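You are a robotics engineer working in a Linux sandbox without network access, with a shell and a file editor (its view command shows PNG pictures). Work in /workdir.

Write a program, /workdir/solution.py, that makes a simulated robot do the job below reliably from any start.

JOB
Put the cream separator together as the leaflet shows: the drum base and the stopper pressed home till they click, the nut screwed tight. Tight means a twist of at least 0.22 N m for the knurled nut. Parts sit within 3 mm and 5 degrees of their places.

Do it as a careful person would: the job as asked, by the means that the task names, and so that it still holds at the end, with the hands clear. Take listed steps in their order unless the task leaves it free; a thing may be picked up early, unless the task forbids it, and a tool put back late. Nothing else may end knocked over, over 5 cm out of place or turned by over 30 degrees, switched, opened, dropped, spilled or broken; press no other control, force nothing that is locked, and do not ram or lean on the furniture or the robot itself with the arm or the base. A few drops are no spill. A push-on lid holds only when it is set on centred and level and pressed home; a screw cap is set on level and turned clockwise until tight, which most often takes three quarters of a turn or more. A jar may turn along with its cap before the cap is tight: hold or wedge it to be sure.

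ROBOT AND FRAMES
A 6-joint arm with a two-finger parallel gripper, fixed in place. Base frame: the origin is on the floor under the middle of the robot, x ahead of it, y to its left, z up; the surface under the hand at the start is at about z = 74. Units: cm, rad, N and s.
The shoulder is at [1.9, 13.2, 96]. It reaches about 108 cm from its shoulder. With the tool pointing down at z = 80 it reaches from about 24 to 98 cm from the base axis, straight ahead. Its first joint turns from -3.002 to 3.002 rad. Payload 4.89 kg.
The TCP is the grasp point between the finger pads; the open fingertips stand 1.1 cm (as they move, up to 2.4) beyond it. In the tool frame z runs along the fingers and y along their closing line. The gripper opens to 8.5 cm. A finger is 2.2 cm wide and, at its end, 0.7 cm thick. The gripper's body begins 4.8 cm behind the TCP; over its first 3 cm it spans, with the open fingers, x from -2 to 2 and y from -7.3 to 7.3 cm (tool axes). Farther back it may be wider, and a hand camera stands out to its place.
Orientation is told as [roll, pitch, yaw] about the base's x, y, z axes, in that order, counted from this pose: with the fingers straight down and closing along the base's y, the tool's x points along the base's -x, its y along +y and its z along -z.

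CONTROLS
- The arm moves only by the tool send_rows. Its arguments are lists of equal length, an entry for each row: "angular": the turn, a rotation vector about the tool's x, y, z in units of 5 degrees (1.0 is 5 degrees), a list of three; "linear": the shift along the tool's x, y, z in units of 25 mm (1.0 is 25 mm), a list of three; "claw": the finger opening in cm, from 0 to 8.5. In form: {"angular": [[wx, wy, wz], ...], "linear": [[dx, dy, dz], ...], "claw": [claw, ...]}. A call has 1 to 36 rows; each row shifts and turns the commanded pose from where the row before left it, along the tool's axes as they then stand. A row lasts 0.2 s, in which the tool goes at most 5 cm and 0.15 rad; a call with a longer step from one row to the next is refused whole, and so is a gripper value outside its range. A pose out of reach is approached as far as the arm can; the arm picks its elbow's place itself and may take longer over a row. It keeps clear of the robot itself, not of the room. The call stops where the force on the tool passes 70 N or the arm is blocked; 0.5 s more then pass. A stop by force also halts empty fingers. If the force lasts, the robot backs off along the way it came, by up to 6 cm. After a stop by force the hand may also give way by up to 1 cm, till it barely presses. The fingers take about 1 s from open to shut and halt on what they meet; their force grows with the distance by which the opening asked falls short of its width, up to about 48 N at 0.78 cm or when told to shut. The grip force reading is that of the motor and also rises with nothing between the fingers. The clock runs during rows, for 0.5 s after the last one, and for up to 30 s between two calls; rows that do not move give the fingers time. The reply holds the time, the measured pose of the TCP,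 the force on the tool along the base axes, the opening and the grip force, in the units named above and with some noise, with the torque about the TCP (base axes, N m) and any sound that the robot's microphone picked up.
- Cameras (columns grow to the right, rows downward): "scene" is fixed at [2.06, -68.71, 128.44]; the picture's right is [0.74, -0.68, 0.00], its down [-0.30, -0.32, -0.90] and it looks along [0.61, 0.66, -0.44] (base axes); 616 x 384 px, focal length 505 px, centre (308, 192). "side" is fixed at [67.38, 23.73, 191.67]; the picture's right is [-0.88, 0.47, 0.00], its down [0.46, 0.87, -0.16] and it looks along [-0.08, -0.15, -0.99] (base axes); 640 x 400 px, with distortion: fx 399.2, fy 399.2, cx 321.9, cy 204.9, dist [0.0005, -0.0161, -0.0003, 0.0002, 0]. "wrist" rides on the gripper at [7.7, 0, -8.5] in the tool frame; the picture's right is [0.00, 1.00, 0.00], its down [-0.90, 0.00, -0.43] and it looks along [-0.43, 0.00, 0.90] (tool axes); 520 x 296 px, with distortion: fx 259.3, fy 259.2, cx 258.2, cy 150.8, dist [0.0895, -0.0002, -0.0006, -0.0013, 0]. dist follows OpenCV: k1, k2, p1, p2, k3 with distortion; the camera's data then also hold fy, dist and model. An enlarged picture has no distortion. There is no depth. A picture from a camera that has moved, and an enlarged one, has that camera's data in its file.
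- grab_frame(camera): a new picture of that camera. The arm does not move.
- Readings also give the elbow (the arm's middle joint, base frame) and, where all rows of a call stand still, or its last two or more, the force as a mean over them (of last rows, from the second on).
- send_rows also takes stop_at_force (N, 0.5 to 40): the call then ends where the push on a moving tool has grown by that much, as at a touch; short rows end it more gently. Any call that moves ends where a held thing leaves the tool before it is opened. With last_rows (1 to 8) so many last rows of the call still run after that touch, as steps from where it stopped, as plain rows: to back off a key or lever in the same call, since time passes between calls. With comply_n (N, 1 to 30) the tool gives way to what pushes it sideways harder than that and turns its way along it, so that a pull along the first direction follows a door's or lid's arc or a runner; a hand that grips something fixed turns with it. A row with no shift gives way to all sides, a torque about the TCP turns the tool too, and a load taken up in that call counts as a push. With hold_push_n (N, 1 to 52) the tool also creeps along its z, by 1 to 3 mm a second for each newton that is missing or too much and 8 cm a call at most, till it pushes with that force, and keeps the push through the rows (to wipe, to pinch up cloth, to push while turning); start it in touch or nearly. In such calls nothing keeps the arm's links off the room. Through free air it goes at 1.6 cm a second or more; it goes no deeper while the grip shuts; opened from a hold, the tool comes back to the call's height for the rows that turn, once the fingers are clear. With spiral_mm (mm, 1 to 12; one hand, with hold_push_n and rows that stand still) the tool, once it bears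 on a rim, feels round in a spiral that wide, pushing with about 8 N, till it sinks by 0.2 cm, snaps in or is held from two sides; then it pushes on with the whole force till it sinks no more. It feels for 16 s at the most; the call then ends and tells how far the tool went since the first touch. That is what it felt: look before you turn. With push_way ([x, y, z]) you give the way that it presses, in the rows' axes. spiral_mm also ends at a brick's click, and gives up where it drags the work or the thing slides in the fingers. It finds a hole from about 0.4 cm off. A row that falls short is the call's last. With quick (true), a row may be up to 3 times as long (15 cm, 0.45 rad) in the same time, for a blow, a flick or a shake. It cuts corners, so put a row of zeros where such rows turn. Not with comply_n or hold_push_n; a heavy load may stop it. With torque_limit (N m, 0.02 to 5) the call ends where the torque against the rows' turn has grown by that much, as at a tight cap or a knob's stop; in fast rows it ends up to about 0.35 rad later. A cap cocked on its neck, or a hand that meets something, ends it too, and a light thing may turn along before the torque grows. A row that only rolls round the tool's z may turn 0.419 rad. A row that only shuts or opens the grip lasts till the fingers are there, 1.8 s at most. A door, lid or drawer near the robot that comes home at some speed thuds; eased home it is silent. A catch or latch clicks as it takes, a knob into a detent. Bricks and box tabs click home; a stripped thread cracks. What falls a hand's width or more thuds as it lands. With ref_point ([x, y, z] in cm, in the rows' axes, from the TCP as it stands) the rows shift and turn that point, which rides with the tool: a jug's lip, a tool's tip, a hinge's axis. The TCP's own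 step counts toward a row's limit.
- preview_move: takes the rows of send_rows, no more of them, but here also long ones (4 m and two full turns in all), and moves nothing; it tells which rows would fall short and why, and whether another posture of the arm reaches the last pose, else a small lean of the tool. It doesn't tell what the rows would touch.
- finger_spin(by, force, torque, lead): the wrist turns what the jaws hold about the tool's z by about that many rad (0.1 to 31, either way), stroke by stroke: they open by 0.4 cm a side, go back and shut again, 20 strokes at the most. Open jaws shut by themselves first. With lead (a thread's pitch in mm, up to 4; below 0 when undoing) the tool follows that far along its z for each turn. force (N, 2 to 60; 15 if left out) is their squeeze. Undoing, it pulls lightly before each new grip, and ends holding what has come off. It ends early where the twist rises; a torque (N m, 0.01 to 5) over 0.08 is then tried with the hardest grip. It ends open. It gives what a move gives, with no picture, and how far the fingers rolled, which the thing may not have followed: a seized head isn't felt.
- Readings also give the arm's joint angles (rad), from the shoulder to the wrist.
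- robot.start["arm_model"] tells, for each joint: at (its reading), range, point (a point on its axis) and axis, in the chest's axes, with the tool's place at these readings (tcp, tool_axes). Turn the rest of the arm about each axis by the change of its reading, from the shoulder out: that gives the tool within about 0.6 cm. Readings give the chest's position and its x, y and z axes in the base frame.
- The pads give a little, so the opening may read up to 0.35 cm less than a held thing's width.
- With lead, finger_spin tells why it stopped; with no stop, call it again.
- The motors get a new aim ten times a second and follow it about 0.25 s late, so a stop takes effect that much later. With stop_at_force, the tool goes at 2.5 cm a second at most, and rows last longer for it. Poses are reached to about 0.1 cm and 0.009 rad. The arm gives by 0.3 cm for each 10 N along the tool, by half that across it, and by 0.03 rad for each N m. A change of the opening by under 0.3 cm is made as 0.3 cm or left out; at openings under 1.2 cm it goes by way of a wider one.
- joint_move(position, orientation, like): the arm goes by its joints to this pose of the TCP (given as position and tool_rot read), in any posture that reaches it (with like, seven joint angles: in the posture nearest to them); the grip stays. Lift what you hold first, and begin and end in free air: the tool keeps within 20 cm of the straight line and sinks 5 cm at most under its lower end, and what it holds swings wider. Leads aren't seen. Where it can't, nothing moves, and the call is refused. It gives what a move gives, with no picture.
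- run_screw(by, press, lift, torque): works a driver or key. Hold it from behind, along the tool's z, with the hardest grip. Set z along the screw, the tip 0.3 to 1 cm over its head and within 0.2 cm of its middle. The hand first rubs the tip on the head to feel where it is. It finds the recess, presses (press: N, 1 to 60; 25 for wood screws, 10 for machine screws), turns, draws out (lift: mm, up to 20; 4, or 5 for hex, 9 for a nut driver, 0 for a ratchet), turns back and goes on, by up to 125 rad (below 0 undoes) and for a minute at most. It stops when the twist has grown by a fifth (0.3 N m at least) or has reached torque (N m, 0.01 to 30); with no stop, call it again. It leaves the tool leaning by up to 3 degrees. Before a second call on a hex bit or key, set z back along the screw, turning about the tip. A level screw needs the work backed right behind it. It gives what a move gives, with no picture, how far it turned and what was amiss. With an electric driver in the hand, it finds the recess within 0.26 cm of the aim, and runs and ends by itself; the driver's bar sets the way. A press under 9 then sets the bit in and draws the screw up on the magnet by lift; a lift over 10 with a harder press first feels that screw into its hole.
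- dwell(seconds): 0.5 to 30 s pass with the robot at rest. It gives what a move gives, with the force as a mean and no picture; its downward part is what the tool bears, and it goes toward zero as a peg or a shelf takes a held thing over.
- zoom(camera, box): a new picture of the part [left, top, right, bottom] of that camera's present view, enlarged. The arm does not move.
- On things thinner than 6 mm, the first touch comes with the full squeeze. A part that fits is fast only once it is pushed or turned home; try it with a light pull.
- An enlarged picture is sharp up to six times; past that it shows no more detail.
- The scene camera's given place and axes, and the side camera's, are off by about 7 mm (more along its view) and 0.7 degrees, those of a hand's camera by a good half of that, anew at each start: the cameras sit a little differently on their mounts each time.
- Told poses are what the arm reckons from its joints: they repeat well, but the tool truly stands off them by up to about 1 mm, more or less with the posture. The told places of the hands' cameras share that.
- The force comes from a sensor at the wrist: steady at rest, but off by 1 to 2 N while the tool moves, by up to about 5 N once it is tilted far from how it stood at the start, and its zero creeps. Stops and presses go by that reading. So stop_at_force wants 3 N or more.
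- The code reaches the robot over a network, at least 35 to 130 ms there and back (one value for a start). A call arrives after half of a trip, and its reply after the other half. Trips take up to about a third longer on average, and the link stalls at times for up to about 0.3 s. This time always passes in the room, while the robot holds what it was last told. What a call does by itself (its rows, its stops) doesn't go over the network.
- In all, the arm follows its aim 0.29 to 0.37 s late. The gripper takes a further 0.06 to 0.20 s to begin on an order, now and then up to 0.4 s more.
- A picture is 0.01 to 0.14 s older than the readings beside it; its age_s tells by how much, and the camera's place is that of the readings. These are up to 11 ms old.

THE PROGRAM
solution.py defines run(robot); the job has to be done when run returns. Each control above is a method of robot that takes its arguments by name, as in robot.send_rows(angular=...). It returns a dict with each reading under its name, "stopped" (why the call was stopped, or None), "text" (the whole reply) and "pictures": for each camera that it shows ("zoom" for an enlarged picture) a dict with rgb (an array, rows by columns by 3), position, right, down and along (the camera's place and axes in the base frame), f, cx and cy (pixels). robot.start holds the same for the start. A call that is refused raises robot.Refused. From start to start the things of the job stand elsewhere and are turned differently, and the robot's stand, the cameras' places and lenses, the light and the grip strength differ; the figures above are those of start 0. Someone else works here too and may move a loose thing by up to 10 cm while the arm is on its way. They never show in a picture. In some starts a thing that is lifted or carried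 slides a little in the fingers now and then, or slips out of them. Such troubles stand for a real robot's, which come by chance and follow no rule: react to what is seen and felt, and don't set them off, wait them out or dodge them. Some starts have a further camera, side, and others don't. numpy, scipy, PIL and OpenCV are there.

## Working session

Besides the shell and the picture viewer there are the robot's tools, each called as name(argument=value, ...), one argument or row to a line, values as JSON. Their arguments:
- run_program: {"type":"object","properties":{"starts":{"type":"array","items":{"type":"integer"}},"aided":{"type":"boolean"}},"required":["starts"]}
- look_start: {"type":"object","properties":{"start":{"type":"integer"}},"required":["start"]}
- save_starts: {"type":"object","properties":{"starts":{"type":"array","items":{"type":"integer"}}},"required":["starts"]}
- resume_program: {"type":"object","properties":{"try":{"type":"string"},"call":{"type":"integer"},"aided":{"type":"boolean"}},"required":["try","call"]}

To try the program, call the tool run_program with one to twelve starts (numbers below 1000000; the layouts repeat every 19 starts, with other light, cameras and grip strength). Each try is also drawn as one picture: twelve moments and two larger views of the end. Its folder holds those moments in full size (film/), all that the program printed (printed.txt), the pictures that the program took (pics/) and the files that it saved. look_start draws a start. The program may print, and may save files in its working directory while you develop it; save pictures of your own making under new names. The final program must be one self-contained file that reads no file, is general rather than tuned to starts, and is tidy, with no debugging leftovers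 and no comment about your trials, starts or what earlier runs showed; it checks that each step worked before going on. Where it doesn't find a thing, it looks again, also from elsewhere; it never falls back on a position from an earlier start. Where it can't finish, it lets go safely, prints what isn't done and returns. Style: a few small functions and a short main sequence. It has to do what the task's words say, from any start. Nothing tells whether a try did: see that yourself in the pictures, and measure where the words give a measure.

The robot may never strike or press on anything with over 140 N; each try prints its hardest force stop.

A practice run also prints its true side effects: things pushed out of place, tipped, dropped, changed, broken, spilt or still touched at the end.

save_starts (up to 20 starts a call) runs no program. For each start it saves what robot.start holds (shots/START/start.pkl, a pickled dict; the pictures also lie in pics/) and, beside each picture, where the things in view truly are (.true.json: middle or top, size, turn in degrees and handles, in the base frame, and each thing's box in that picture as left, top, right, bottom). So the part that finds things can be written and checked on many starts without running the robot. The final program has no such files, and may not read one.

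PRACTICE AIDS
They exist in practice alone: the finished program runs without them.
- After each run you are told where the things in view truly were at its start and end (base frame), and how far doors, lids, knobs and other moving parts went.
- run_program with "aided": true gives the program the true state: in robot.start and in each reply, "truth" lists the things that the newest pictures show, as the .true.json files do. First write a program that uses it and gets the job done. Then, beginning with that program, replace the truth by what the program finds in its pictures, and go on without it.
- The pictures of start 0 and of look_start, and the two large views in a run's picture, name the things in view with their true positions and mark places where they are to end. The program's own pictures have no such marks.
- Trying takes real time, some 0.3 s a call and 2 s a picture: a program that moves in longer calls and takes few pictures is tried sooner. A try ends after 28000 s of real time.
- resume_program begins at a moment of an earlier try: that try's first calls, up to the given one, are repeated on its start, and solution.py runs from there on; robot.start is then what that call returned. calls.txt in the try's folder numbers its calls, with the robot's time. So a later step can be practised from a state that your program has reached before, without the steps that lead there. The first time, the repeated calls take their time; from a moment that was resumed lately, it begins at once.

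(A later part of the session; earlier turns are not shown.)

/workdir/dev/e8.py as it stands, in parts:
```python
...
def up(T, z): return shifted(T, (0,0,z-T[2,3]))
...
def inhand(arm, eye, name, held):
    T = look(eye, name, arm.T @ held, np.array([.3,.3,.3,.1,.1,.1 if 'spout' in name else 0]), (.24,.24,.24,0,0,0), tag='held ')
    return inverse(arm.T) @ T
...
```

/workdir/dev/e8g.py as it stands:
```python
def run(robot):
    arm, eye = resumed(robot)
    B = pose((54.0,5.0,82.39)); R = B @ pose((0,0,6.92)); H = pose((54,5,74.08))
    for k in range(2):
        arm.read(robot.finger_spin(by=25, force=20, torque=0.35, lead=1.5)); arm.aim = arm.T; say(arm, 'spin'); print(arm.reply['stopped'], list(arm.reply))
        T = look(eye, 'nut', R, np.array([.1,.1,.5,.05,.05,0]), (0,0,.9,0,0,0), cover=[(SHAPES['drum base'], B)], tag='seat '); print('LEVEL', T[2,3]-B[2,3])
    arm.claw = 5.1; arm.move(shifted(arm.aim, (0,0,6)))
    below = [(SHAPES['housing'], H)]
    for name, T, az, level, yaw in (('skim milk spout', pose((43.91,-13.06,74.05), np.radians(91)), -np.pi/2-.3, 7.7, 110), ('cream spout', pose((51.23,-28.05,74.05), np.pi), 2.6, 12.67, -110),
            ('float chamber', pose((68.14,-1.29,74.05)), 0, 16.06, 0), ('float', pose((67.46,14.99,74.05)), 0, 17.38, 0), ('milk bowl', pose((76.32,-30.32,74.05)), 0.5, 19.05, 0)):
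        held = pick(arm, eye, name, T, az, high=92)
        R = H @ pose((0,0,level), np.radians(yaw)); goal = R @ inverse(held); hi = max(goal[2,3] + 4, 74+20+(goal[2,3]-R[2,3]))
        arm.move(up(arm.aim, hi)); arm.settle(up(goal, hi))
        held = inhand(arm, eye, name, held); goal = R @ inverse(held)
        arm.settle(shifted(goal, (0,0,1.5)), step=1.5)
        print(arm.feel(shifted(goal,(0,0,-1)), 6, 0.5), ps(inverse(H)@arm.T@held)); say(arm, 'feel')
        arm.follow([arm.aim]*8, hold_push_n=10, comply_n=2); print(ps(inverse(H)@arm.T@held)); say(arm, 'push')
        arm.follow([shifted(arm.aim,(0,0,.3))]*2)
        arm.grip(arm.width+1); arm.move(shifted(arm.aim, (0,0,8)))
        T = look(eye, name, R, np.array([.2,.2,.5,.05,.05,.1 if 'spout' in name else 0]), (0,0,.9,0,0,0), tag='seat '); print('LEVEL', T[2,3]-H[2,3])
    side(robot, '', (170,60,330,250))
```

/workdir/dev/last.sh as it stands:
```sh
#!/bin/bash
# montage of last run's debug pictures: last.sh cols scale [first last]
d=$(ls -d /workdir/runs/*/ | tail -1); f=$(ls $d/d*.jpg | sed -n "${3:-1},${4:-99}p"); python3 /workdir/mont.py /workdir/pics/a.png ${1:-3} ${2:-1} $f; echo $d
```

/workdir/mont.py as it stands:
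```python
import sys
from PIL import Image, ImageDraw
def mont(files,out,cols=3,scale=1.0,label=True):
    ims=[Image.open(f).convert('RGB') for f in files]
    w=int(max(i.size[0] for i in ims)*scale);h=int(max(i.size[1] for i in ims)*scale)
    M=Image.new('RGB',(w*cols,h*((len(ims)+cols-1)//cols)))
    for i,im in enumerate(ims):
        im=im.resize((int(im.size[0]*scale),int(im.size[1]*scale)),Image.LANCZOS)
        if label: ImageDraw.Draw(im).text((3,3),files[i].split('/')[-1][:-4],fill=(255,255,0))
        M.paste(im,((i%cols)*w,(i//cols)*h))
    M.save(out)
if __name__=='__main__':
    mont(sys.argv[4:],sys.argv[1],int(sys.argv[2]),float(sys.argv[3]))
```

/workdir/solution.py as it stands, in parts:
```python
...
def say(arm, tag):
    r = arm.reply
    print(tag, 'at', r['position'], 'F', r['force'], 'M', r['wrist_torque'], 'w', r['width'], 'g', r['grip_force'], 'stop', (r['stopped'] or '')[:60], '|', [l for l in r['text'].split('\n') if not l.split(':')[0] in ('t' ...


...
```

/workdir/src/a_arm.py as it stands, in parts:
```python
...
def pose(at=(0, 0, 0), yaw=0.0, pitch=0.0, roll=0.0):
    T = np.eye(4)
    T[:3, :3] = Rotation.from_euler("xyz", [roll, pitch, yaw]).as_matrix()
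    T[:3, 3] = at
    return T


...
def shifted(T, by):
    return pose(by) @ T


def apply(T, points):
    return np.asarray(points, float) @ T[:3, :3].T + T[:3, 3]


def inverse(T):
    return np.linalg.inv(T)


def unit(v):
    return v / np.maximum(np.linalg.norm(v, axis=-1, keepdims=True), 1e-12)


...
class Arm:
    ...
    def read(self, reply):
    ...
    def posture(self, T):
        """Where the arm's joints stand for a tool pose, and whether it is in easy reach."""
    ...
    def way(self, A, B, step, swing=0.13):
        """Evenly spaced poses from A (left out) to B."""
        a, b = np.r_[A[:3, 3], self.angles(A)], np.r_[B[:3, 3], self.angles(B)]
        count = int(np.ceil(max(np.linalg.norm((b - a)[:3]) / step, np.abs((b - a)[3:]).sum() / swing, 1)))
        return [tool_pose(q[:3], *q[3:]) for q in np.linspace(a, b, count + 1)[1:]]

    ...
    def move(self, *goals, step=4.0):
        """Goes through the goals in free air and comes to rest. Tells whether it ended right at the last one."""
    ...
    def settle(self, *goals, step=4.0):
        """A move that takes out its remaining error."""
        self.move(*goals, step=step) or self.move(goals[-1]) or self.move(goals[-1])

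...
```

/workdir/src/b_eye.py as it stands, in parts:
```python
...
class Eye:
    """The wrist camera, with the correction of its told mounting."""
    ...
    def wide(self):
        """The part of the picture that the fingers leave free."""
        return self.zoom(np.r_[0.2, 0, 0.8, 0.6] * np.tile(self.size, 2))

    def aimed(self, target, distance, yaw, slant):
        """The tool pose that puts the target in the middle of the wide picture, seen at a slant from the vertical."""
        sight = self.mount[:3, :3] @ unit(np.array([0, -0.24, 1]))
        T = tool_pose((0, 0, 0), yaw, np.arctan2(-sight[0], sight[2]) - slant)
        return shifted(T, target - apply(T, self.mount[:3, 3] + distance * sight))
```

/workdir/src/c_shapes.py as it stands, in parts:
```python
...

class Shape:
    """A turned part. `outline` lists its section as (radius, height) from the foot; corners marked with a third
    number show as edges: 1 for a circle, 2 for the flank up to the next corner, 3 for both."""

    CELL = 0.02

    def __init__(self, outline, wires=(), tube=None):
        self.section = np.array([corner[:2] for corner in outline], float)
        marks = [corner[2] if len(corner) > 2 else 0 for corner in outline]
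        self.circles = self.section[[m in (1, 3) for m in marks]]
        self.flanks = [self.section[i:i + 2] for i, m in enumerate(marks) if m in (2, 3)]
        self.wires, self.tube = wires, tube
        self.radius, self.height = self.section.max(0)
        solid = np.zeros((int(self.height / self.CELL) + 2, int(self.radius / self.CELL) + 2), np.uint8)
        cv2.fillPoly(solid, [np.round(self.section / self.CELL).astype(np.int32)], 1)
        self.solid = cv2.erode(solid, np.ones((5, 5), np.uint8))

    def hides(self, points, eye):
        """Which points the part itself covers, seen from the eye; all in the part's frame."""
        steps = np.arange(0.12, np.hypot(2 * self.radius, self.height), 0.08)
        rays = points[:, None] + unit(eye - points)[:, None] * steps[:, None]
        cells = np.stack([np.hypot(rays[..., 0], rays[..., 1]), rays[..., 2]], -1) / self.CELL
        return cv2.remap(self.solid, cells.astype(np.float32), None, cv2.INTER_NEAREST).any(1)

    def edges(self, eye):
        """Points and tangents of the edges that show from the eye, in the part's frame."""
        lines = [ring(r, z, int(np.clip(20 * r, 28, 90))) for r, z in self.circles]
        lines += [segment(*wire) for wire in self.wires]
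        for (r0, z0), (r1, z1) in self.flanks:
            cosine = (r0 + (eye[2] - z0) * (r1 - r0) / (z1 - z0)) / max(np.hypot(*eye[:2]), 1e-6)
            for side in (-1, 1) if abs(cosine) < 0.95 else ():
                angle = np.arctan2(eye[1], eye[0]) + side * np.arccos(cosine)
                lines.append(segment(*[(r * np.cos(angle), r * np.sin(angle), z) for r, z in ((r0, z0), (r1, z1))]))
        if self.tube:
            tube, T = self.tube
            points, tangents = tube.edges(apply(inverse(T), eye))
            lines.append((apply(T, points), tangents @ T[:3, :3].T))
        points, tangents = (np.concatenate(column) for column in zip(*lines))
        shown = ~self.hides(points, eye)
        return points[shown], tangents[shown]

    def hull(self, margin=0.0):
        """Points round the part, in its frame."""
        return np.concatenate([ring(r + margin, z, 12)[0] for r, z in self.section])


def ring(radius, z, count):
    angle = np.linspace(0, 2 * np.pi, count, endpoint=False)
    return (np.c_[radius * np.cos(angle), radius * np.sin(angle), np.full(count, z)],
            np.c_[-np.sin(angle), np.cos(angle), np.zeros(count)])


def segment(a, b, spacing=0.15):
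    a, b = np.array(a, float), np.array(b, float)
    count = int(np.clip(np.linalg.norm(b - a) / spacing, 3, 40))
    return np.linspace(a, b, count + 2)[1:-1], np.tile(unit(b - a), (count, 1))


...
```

resume_program(
  try="016_start0",
  call=203,
)

```text
start 0: the program crashed; ended at 551 s after 34 calls; force stops 0; side effects: none; picture: runs/017_start0/film.png
truly, at the start (base frame, cm): sealing ring middle [59.7, 40.6, 75.9], turned -94.0 degrees; cone disc middle [40.4, 47.1, 77.1], turned -91.0 degrees; cone disc middle [40.2, 38.6, 77.1], turned -91.0 degrees; cone disc middle [40.0, 30.1, 77.1], turned -91.0 degrees; cone disc middle [39.9, 21.6, 77.1], turned -91.0 degrees; cone disc middle [48.9, 46.9, 77.1], turned -91.0 degrees; cone disc middle [48.7, 38.4, 77.1], turned -91.0 degrees; cone disc middle [48.5, 29.9, 77.1], turned -91.0 degrees; top disc middle [48.4, 21.4, 77.5], turned -91.0 degrees; drum hood middle [69.4, 23.4, 77.0], turned -169.0 degrees; skim milk spout middle [43.9, -10.1, 76.9], turned 91.0 degrees; cream spout middle [49.0, -28.0, 76.1], turned 180.0 degrees; float chamber middle [68.1, -1.3, 75.9], turned -83.0 degrees; yellow float middle [67.5, 15.0, 74.8], turned 91.0 degrees; milk bowl middle [76.3, -30.3, 77.5], turned -106.0 degrees; drum base middle [58.7, 15.6, 77.9], turned 100.0 degrees
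truly, at the end (base frame, cm): sealing ring middle [53.9, 4.9, 83.1], turned -87.0 degrees; top disc middle [54.0, 5.0, 87.1], turned -90.0 degrees; drum hood middle [54.1, 5.0, 86.3], turned -170.0 degrees; skim milk spout middle [52.9, 7.8, 84.7], turned 111.0 degrees; cream spout middle [52.4, -14.5, 76.1], turned -177.0 degrees; float chamber middle [68.1, -1.3, 75.9], turned -83.0 degrees; yellow float middle [67.5, 15.0, 74.8], turned 91.0 degrees; milk bowl middle [76.3, -30.3, 77.5], turned -106.0 degrees; drum base middle [54.0, 5.0, 86.3], turned 100.0 degrees; knurled nut middle [54.0, 5.0, 89.9], turned 120.0 degrees; bowl stopper middle [68.7, 47.3, 74.9], turned -180.0 degrees
nt angles', 'elbow', 'chest position', 'chest axes', 'fingers rolled', 'strokes', 'pictures']
seat  nut [54.04, 4.94, 89.42, 0.48, -0.36, 0.0] 0.78 [0.04, -0.06, 0.11]
LEVEL 7.0258452521073735
spin at [54.04, 4.96, 92.32] F [-0.1, -0.1, -0.1] M [0.03, -0.02, 0.04] w 4.92 g 0.1 stop the twist at the wrist rose to the torque asked for | ['fingers rolled: 0.0', 'strokes: 2', 'stopped: the twist at the wrist rose to the torque asked for']
the twist at the wrist rose to the torque asked for ['stopped', 'text', 't', 'position', 'tool_rot', 'force', 'mean force', 'wrist_torque', 'width', 'grip_force', 'joint angles', 'elbow', 'chest position', 'chest axes', 'fingers rolled', 'strokes', 'pictures']
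seat  nut [54.04, 4.96, 89.41, 0.4, -0.49, 0.0] 0.77 [0.04, -0.04, 0.1]
LEVEL 7.02485036066615
pick  skim milk spout [43.95, -13.13, 74.08, 0.08, -0.03, 90.99] 0.86 [-0.07, -0.04, 0.03]
w 0.6
held  skim milk spout [44.08, -13.17, 78.08, 0.08, -0.01, 90.86] 0.86 [-0.05, -0.13, -0.03]
held  skim milk spout [54.04, 4.92, 94.01, -0.05, 0.4, 110.1] 0.84 [-0.01, -0.01, 0.0]
True [0.14, 0.0, 7.77, -0.14, -0.01, 110.1]
feel at [53.75, 9.67, 89.39] F [0.0, 0.1, 0.5] M [0.04, -0.06, 0.04] w 0.6 g 46.7 stop stopped in row 5: the force on the tool changed by as much a | []
[0.14, 0.01, 7.78, -0.21, 0.1, 110.1]
push at [53.74, 9.69, 89.39] F [-0.4, -1.4, 10.0] M [0.0, -0.04, 0.03] w 0.6 g 46.7 stop  | []
seat  skim milk spout [54.07, 5.03, 81.87, 0.04, 0.02, 109.99] 0.81 [0.01, -0.07, 0.09]
LEVEL 7.794429922497045
pick  cream spout [51.27, -28.08, 74.06, 0.09, -0.07, 179.62] 0.82 [-0.04, 0.03, 0.01]
w 0.53
held  cream spout [51.32, -28.09, 78.02, 0.08, -0.1, -179.72] 0.8 [-0.08, 0.01, -0.02]
Traceback (most recent call last):
  File "solution.py", line 538, in run
    arm.move(up(arm.aim, hi)); arm.settle(up(goal, hi))
                               ~~~~~~~~~~^^^^^^^^^^^^^^
  File "solution.py", line 162, in settle
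    self.move(*goals, step=step) or self.move(goals[-1]) or self.move(goals[-1])
    ~~~~~~~~~^^^^^^^^^^^^^^^^^^^
  File "solution.py", line 154, in move
    raise Trouble("the arm was stopped on its way: " + stopped)
<run_path>.Trouble: the arm was stopped on its way: stopped in row 7: the held thing left the tool; the commanded pose is now the measured one
```

```bash
cd /workdir && dev/last.sh 4 0.7 3; head -22 $(ls -d runs/*/ | tail -1)printed.txt | cut -c1-420
```

```text
/workdir/runs/017_start0/
spin at [54.04, 4.96, 92.31] F [-0.4, -0.4, 0.1] M [0.07, -0.06, 0.02] w 5.12 g 0.0 stop the twist at the wrist rose to the torque asked for | ['fingers rolled: 10.664', 'strokes: 6', 'stopped: the twist at the wrist rose to the torque asked for']
the twist at the wrist rose to the torque asked for ['stopped', 'text', 't', 'position', 'tool_rot', 'force', 'mean force', 'wrist_torque', 'width', 'grip_force', 'joint angles', 'elbow', 'chest position', 'chest axes', 'fingers rolled', 'strokes', 'pictures']
seat  nut [54.04, 4.94, 89.42, 0.48, -0.36, 0.0] 0.78 [0.04, -0.06, 0.11]
LEVEL 7.0258452521073735
spin at [54.04, 4.96, 92.32] F [-0.1, -0.1, -0.1] M [0.03, -0.02, 0.04] w 4.92 g 0.1 stop the twist at the wrist rose to the torque asked for | ['fingers rolled: 0.0', 'strokes: 2', 'stopped: the twist at the wrist rose to the torque asked for']
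the twist at the wrist rose to the torque asked for ['stopped', 'text', 't', 'position', 'tool_rot', 'force', 'mean force', 'wrist_torque', 'width', 'grip_force', 'joint angles', 'elbow', 'chest position', 'chest axes', 'fingers rolled', 'strokes', 'pictures']
seat  nut [54.04, 4.96, 89.41, 0.4, -0.49, 0.0] 0.77 [0.04, -0.04, 0.1]
LEVEL 7.02485036066615
pick  skim milk spout [43.95, -13.13, 74.08, 0.08, -0.03, 90.99] 0.86 [-0.07, -0.04, 0.03]
w 0.6
held  skim milk spout [44.08, -13.17, 78.08, 0.08, -0.01, 90.86] 0.86 [-0.05, -0.13, -0.03]
held  skim milk spout [54.04, 4.92, 94.01, -0.05, 0.4, 110.1] 0.84 [-0.01, -0.01, 0.0]
True [0.14, 0.0, 7.77, -0.14, -0.01, 110.1]
feel at [53.75, 9.67, 89.39] F [0.0, 0.1, 0.5] M [0.04, -0.06, 0.04] w 0.6 g 46.7 stop stopped in row 5: the force on the tool changed by as much a | []
[0.14, 0.01, 7.78, -0.21, 0.1, 110.1]
push at [53.74, 9.69, 89.39] F [-0.4, -1.4, 10.0] M [0.0, -0.04, 0.03] w 0.6 g 46.7 stop  | []
seat  skim milk spout [54.07, 5.03, 81.87, 0.04, 0.02, 109.99] 0.81 [0.01, -0.07, 0.09]
LEVEL 7.794429922497045
pick  cream spout [51.27, -28.08, 74.06, 0.09, -0.07, 179.62] 0.82 [-0.04, 0.03, 0.01]
w 0.53
held  cream spout [51.32, -28.09, 78.02, 0.08, -0.1, -179.72] 0.8 [-0.08, 0.01, -0.02]
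Traceback (most recent call last):
```

View /workdir/pics/a.png

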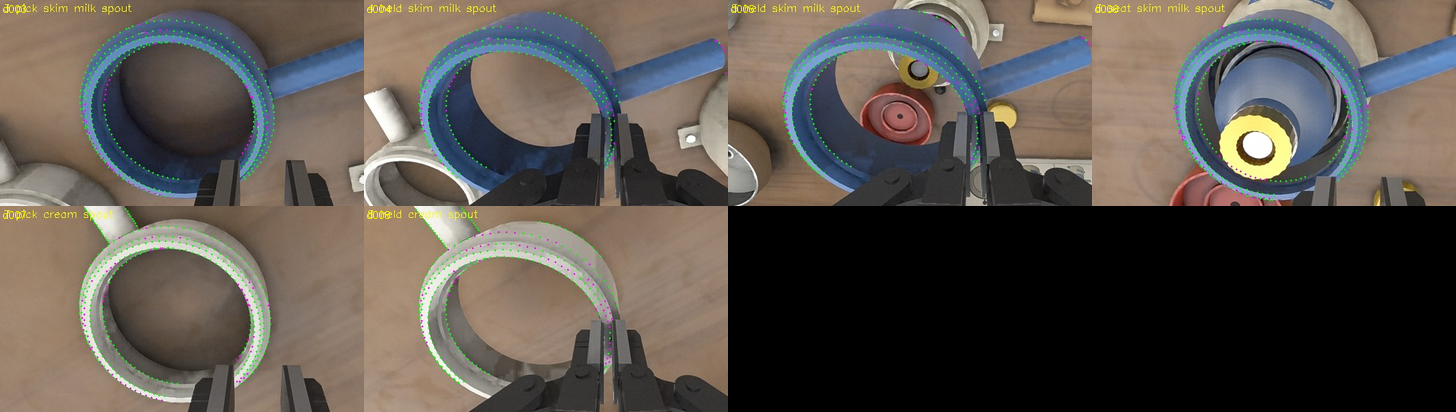

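```bash
cd /workdir && tail -12 runs/017_start0/calls.txt | tr '\n' ';'
python3 - <<'E'
s=open('dev/e8g.py').read()
a=s.index('    for k in range(2)'); b=s.index('    below =')
s=s[:a]+s[b:]
s=s.replace("('skim milk spout', pose((43.91,-13.06,74.05), np.radians(91)), -np.pi/2-.3, 7.7, 110), ","")
s=s.replace("arm.move(up(arm.aim, hi)); arm.settle(up(goal, hi))","""arm.move(up(arm.aim, hi), step=2); say(arm, 'up')
        if 'spout' in name:
            for P in arm.way(arm.aim, up(goal, hi), 8, 0.3):
                arm.move(P, step=2); print(arm.width, end=' '); held = inhand(arm, eye, name, held)
        arm.settle(up(goal, hi), step=2.5)""")
open('dev/e8g.py','w').write(s)
E
cat src/a_arm.py src/b_eye.py src/c_shapes.py dev/hook.py dev/e8.py dev/e8g.py > solution.py
```

```text
226 532.5 s zoom;227 536.1 s send_rows;228 536.2 s zoom;229 537.6 s send_rows;230 538.9 s send_rows;231 540.3 s send_rows;232 542.8 s send_rows;233 544.4 s send_rows;234 546.3 s send_rows;235 546.4 s zoom;236 548.6 s send_rows;237 550.5 s send_rows;
```

resume_program(
  try="017_start0",
  call=225,
)

```text
start 0: the program ran to its end; ended at 657 s after 84 calls; force stops 0; side effects: none; picture: runs/018_start0/film.png
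truly, at the start (base frame, cm): sealing ring middle [59.7, 40.6, 75.9], turned -94.0 degrees; cone disc middle [40.4, 47.1, 77.1], turned -91.0 degrees; cone disc middle [40.2, 38.6, 77.1], turned -91.0 degrees; cone disc middle [40.0, 30.1, 77.1], turned -91.0 degrees; cone disc middle [39.9, 21.6, 77.1], turned -91.0 degrees; cone disc middle [48.9, 46.9, 77.1], turned -91.0 degrees; cone disc middle [48.7, 38.4, 77.1], turned -91.0 degrees; cone disc middle [48.5, 29.9, 77.1], turned -91.0 degrees; top disc middle [48.4, 21.4, 77.5], turned -91.0 degrees; drum hood middle [69.4, 23.4, 77.0], turned -169.0 degrees; skim milk spout middle [43.9, -10.1, 76.9], turned 91.0 degrees; cream spout middle [49.0, -28.0, 76.1], turned 180.0 degrees; float chamber middle [68.1, -1.3, 75.9], turned -83.0 degrees; yellow float middle [67.5, 15.0, 74.8], turned 91.0 degrees; milk bowl middle [76.3, -30.3, 77.5], turned -106.0 degrees; drum base middle [58.7, 15.6, 77.9], turned 100.0 degrees
truly, at the end (base frame, cm): drum hood middle [54.1, 5.0, 86.3], turned -170.0 degrees; skim milk spout middle [53.7, 9.4, 84.2], turned 98.0 degrees; cream spout middle [52.2, 8.0, 89.2], turned -177.0 degrees; float chamber middle [68.1, -1.3, 75.9], turned -83.0 degrees; yellow float middle [54.3, 9.6, 85.0], turned 177.0 degrees; milk bowl middle [53.9, 5.0, 95.3], turned -107.0 degrees; drum base middle [54.0, 5.0, 86.3], turned 100.0 degrees; knurled nut middle [54.0, 5.0, 89.9], turned 120.0 degrees; bowl stopper middle [68.7, 47.3, 74.9], turned -180.0 degrees; peg board middle [44.4, 34.2, 76.2], turned -91.0 degrees
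nged by as much a | []
[0.05, -0.01, 12.74, 0.05, 0.25, -109.78]
push at [51.1, 8.61, 92.77] F [-1.7, 0.6, 8.0] M [-0.01, 0.05, 0.05] w 0.53 g 45.4 stop  | []
seat  cream spout [54.06, 5.02, 86.86, 0.02, 0.09, -109.64] 0.8 [-0.03, 0.05, 0.11]
LEVEL 12.776508243146026
pick  float chamber [68.22, -1.33, 74.07, 0.05, -0.05, 0.0] 0.9 [0.08, -0.04, 0.02]
touched
w 0.0
held  float chamber [67.89, -1.0, 77.99, 0.56, 0.29, -0.0] 0.18 [-0.28, 0.27, -0.08]
up at [68.14, 3.89, 100.78] F [-0.1, -0.2, -0.4] M [0.03, -0.01, 0.02] w 0.0 g 38.8 stop  | []
held  float chamber [54.25, 4.83, 94.23, -0.78, -0.98, -0.0] 0.15 [0.29, -0.22, 0.15]
False [0.05, 0.04, 15.03, -0.09, -0.18, 0.0]
feel at [54.15, 10.18, 95.48] F [-0.3, -0.1, 0.8] M [0.02, -0.04, 0.05] w 0.0 g 38.7 stop  | []
[0.06, 0.03, 12.96, -0.09, -0.07, 0.01]
push at [54.16, 10.18, 93.4] F [-3.6, 0.9, 14.8] M [-0.09, 0.09, 0.05] w 0.0 g 38.3 stop  | []
seat  float chamber [53.98, 5.04, 90.36, 0.43, -0.28, 0.0] 0.13 [-0.02, 0.04, 0.22]
LEVEL 16.280656958907684
pick  float [67.53, 14.97, 74.08, -0.1, 0.0, -0.0] 0.95 [0.07, -0.02, 0.03]
w 4.8
held  float [67.5, 14.9, 78.0, -0.29, 0.03, 0.0] 0.86 [0.01, -0.05, 0.0]
up at [67.52, 14.89, 98.35] F [0.3, 0.2, -0.6] M [-0.03, 0.04, 0.01] w 4.8 g 45.9 stop  | []
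held  float [54.01, 5.07, 95.53, -0.02, 0.03, 0.06] 0.85 [0.0, 0.02, 0.01]
True [0.02, -0.03, 18.61, -0.14, 0.03, 0.06]
feel at [53.98, 5.0, 95.56] F [0.4, -0.7, 1.1] M [0.06, -0.02, 0.03] w 4.8 g 46.1 stop stopped in row 3: the force on the tool changed by as much a | []
[0.04, -0.09, 18.56, -0.25, 0.26, 0.0]
push at [54.0, 4.95, 95.51] F [0.5, -1.5, 10.1] M [-0.05, 0.02, 0.04] w 4.8 g 46.0 stop  | []
seat  float [54.0, 4.96, 91.16, 0.11, 0.46, 0.0] 0.12 [0.0, -0.04, -0.3]
LEVEL 17.084650527046065
pick  milk bowl [76.36, -30.34, 74.08, 0.14, 0.04, -0.0] 0.96 [0.04, -0.02, 0.03]
w 0.32
held  milk bowl [76.27, -30.31, 78.01, 0.52, 0.05, 0.4] 1.0 [-0.11, 0.02, -0.05]
up at [72.64, -23.45, 104.6] F [-0.3, 0.1, -1.9] M [0.1, 0.02, 0.01] w 0.29 g 42.8 stop  | []
held  milk bowl [54.01, 5.04, 97.05, -0.2, -0.41, -0.23] 0.95 [0.01, 0.04, -0.03]
False [-0.03, 0.07, 18.04, 0.18, -0.14, -0.23]
feel at [50.39, 11.89, 99.63] F [-0.4, 0.3, -1.2] M [0.06, 0.0, 0.04] w 0.29 g 43.8 stop  | []
[-0.12, -0.08, 17.74, 0.35, 1.12, -0.4]
push at [50.34, 11.92, 99.19] F [-0.9, 2.3, 8.1] M [-0.18, 0.12, -0.01] w 0.29 g 43.1 stop  | []
seat  milk bowl [54.07, 4.96, 92.05, -0.14, 0.46, 0.0] 0.39 [0.07, -0.04, -1.08]
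LEVEL 17.965292904638616
```

```bash
cd /workdir && dev/last.sh 4 0.7 7; head -16 $(ls -d runs/*/ | tail -1)printed.txt | cut -c1-160
```

```text
/workdir/runs/018_start0/
pick  cream spout [51.28, -28.1, 74.04, 0.09, -0.08, 179.59] 0.83 [-0.05, 0.05, -0.01]
w 0.53
held  cream spout [51.21, -28.11, 78.03, 0.01, -0.07, 179.57] 0.84 [0.03, 0.03, 0.02]
up at [53.62, -24.07, 100.03] F [0.0, -0.2, -1.0] M [0.07, -0.02, 0.01] w 0.53 g 45.8 stop  | []
0.53 held  cream spout [51.68, -22.09, 93.97, -0.14, -0.0, -166.61] 0.83 [0.0, 0.02, -0.05]
0.53 held  cream spout [52.33, -15.64, 94.05, 0.31, -0.04, -152.44] 0.81 [-0.0, -0.0, -0.02]
0.53 held  cream spout [52.98, -9.03, 94.04, -0.08, 0.33, -138.11] 0.85 [-0.0, 0.02, 0.05]
0.53 held  cream spout [53.55, -2.17, 93.96, -0.05, -0.19, -124.1] 0.85 [0.0, -0.02, -0.01]
0.53 held  cream spout [53.94, 4.99, 93.92, -0.08, 0.32, -110.38] 0.85 [-0.01, -0.03, -0.02]
held  cream spout [53.94, 4.98, 93.93, -0.11, 0.26, -110.35] 0.81 [0.0, 0.0, 0.01]
True [0.05, -0.01, 12.74, 0.05, 0.25, -109.78]
feel at [51.1, 8.61, 92.77] F [0.0, 0.3, 1.1] M [-0.02, -0.02, 0.05] w 0.53 g 45.2 stop stopped in row 5: the force on the tool changed by as much a | []
[0.05, -0.01, 12.74, 0.05, 0.25, -109.78]
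push at [51.1, 8.61, 92.77] F [-1.7, 0.6, 8.0] M [-0.01, 0.05, 0.05] w 0.53 g 45.4 stop  | []
seat  cream spout [54.06, 5.02, 86.86, 0.02, 0.09, -109.64] 0.8 [-0.03, 0.05, 0.11]
LEVEL 12.776508243146026
```

View /workdir/pics/a.png

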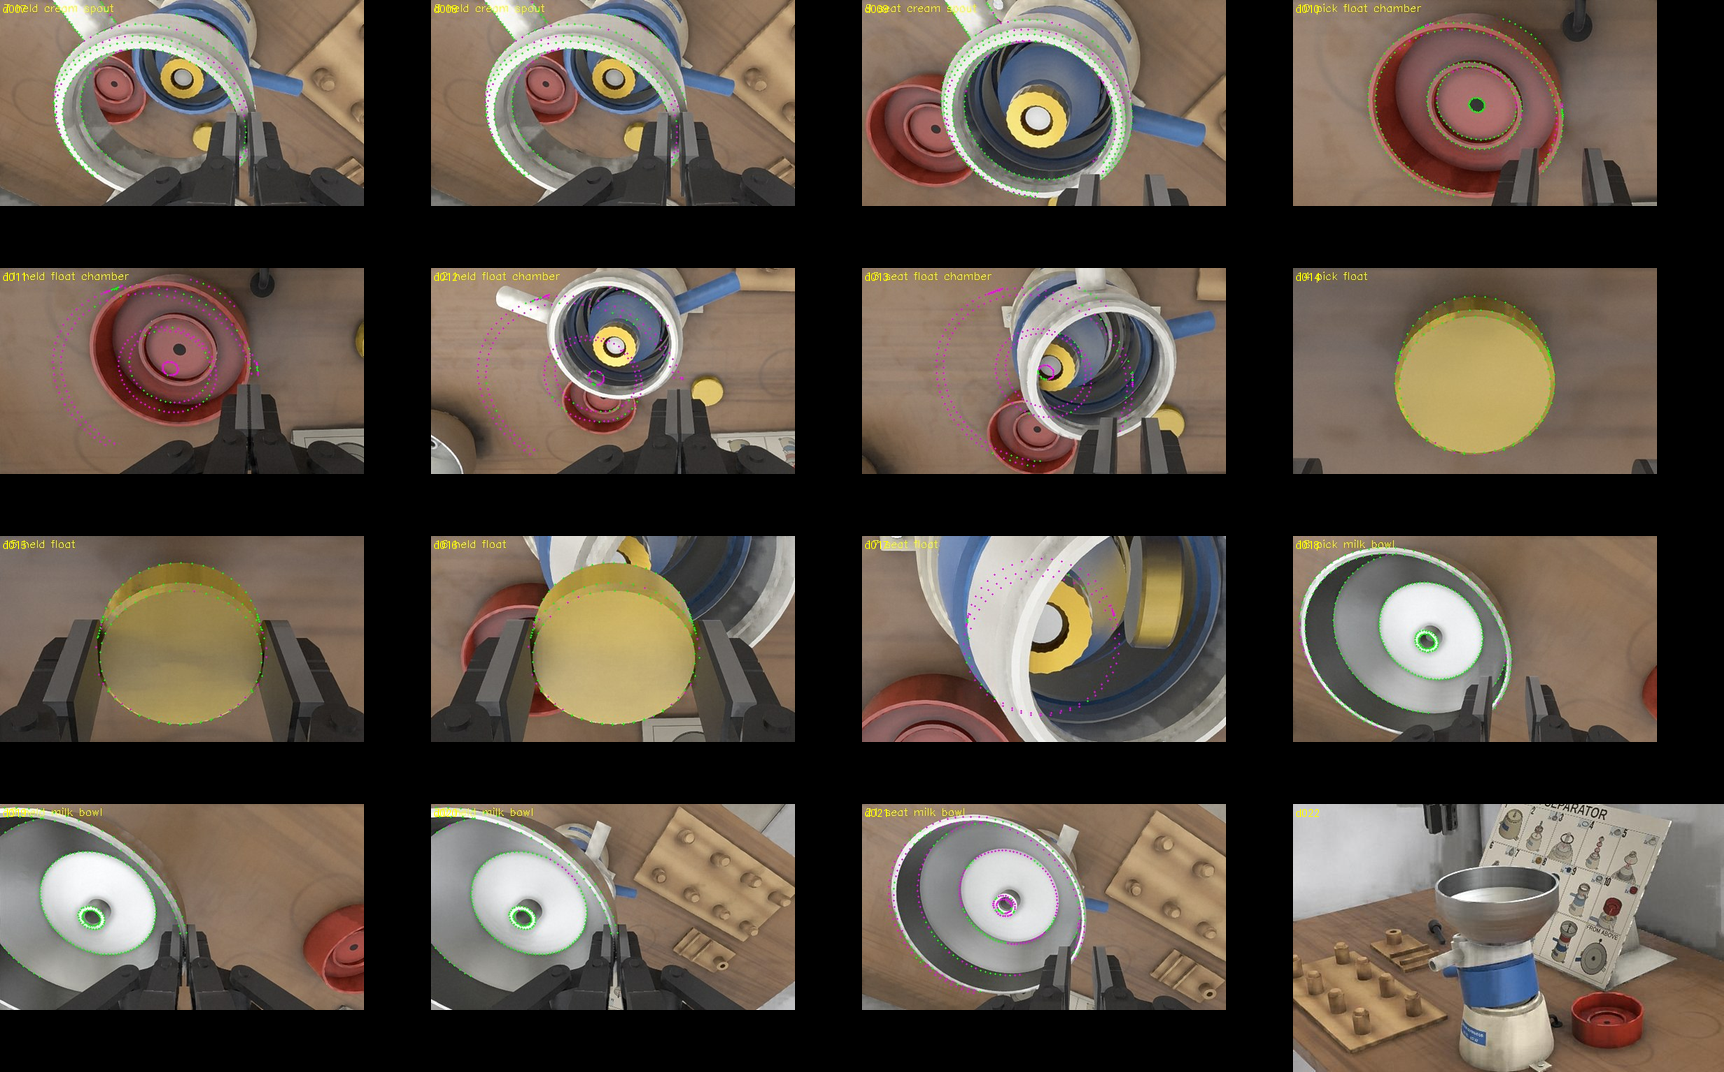

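```bash
cd /workdir
sed -n '/^def run/,$p' runs/007_start17/solution.py
python3 - <<'E'
s=open('/workdir/src/c_shapes.py').read()
a=s.index('class Shape:'); b=s.index('def ring(radius')
s=s[:a]+'''class Shape:
    """A turned part. `outline` lists its section as (radius, height) from the foot; corners marked with a third
    number show as edges: 1 for a circle, 2 for the flank up to the next corner, 3 for both."""

    CELL, PAD = 0.025, 10

    def __init__(self, outline, wires=(), tube=None):
        self.section = np.array([corner[:2] for corner in outline], float)
        marks = [corner[2] if len(corner) > 2 else 0 for corner in outline]
        self.circles = self.section[[m in (1, 3) for m in marks]]
        self.flanks = [self.section[i:i + 2] for i, m in enumerate(marks) if m in (2, 3)]
        self.wires, self.tube = wires, tube
        self.radius, self.height = self.section.max(0)
        self.middle, self.bound = np.array([0, 0, self.height / 2]), np.hypot(self.radius, self.height / 2)
        solid = np.zeros(np.int_((np.array([self.height, self.radius]) + 2 * self.PAD) / self.CELL), np.uint8)
        cv2.fillPoly(solid, [np.round((self.section * [side, 1] + self.PAD) / self.CELL).astype(np.int32) for side in (-1, 1)], 1)
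        self.field = self.CELL * (cv2.distanceTransform(1 - solid, cv2.DIST_L2, 5) - cv2.distanceTransform(solid, cv2.DIST_L2, 5))

    def depth(self, across, height):
        rows, columns = (np.int_((v + self.PAD) / self.CELL + 0.5).clip(0, n - 1) for v, n in zip((height, across), self.field.shape))
        return self.field[rows, columns]

    def distance(self, points):
        """Distance from the part's surface, below zero inside; the points are in the part's frame."""
        gap = self.depth(np.hypot(points[..., 0], points[..., 1]), points[..., 2])
        return np.minimum(gap, self.tube[0].distance(apply(inverse(self.tube[1]), points))) if self.tube else gap

    def hides(self, points, eye):
        """Which points the part covers, seen from the eye; all in the part's frame."""
        sight = unit(eye - points)
        nearest = ((self.middle - points) * sight).sum(1)
        near = np.linalg.norm(points + np.maximum(nearest, 0)[:, None] * sight - self.middle, axis=1) < self.bound
        steps = np.maximum(nearest[near] - self.bound, 0.12)[:, None] + np.arange(0, 2 * self.bound, 0.1)
        near[near] = (self.distance(points[near, None] + sight[near, None] * steps[..., None]) < -0.06).any(1)
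        return near

    def edges(self, eye):
        """Points and tangents of the edges that show from the eye, in the part's frame."""
        lines = [ring(r, z, int(np.clip(20 * r, 28, 90))) for r, z in self.circles]
        lines += [segment(*wire) for wire in self.wires]
        for (r0, z0), (r1, z1) in self.flanks:
            cosine = (r0 + (eye[2] - z0) * (r1 - r0) / (z1 - z0)) / max(np.hypot(*eye[:2]), 1e-6)
            for side in (-1, 1) if abs(cosine) < 0.95 else ():
                angle = np.arctan2(eye[1], eye[0]) + side * np.arccos(cosine)
                lines.append(segment(*[(r * np.cos(angle), r * np.sin(angle), z) for r, z in ((r0, z0), (r1, z1))]))
        if self.tube:
            tube, T = self.tube
            points, tangents = tube.edges(apply(inverse(T), eye))
            lines.append((apply(T, points), tangents @ T[:3, :3].T))
        points, tangents = (np.concatenate(column) for column in zip(*lines))
        shown = ~self.hides(points, eye)
        return points[shown], tangents[shown]

    def hull(self, margin=0.0):
        """Points round the part, in its frame."""
        points = [ring(r + margin, z, 12)[0] for r, z in self.section]
        return np.concatenate(points + ([apply(self.tube[1], self.tube[0].hull(margin))] if self.tube else []))


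'''+s[b:]
open('/workdir/src/c_shapes.py','w').write(s)
E
cat > dev/e9.py <<'E'


def survey_views(arm, eye, table):
    views = []
    for row, x in enumerate((45, 68, 90)):
        for y in (48, 16, -16, -48)[::(-1) ** row]:
            target = np.array([x, y, table]); bearing = np.arctan2(y, x - arm.shoulder[0]) * 0.7
            poses = [eye.aimed(target, 56, bearing, np.radians(slant)) for slant in (0, 8, -8, 16, -16, 24, 32, 40)]
            T = next((T for T in poses if arm.posture(T).ok), None)
            if T is None: print('skip', x, y); continue
            arm.move(T, step=4.5); views.append(eye.wide())
    return views
def dump(v): return dict(rgb=v.rgb, f=v.f, centre=v.centre, told=v.told, tool=v.tool, width=v.width)
def run(robot):
    arm = Arm(robot); eye = Eye(arm)
    arm.move(shifted(arm.T, (0, 0, max(0, 112 - arm.T[2,3]))))
    views = survey_views(arm, eye, 74)
    pickle.dump(dict(start={k: v for k, v in robot.start.items() if k != 'pictures'}, wrist=robot.start['pictures']['wrist'], views=[dump(v) for v in views]), open('log.pkl', 'wb'))
E
cat src/a_arm.py src/b_eye.py src/c_shapes.py dev/hook.py dev/e9.py > solution.py
```

```text
def run(robot):
    arm = Arm(robot); eye = Eye(arm); log = []
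    arm.grip(8.5)
    arm.move(shifted(arm.T, [0,0,115-arm.T[2,3]]))
    for i, y in enumerate((-48, -16, 16, 48)):
        for x in (45, 68, 90)[::1 if i % 2 else -1]:
            tgt = np.array([x, y, 74.]); yaw = np.arctan2(y, x-6)*0.3
            for slant in np.arange(0, 1, 0.05):
                T = eye.aimed(tgt, 56, yaw, slant)
                if arm.posture(T).ok: break
            arm.move(T)
            r = robot.zoom(camera="wrist", box=[104,0,416,178])
            log.append((r["pictures"]["zoom"], arm.T, arm.width, r.get("truth")))
    pickle.dump((robot.start, log), open("log.pkl", "wb"))
    st = arm.posture(arm.T); print(round(st.swing,3), round(st.spin,3), st.chain[0].round(1), arm.reply["joint angles"], arm.reply["elbow"])
```

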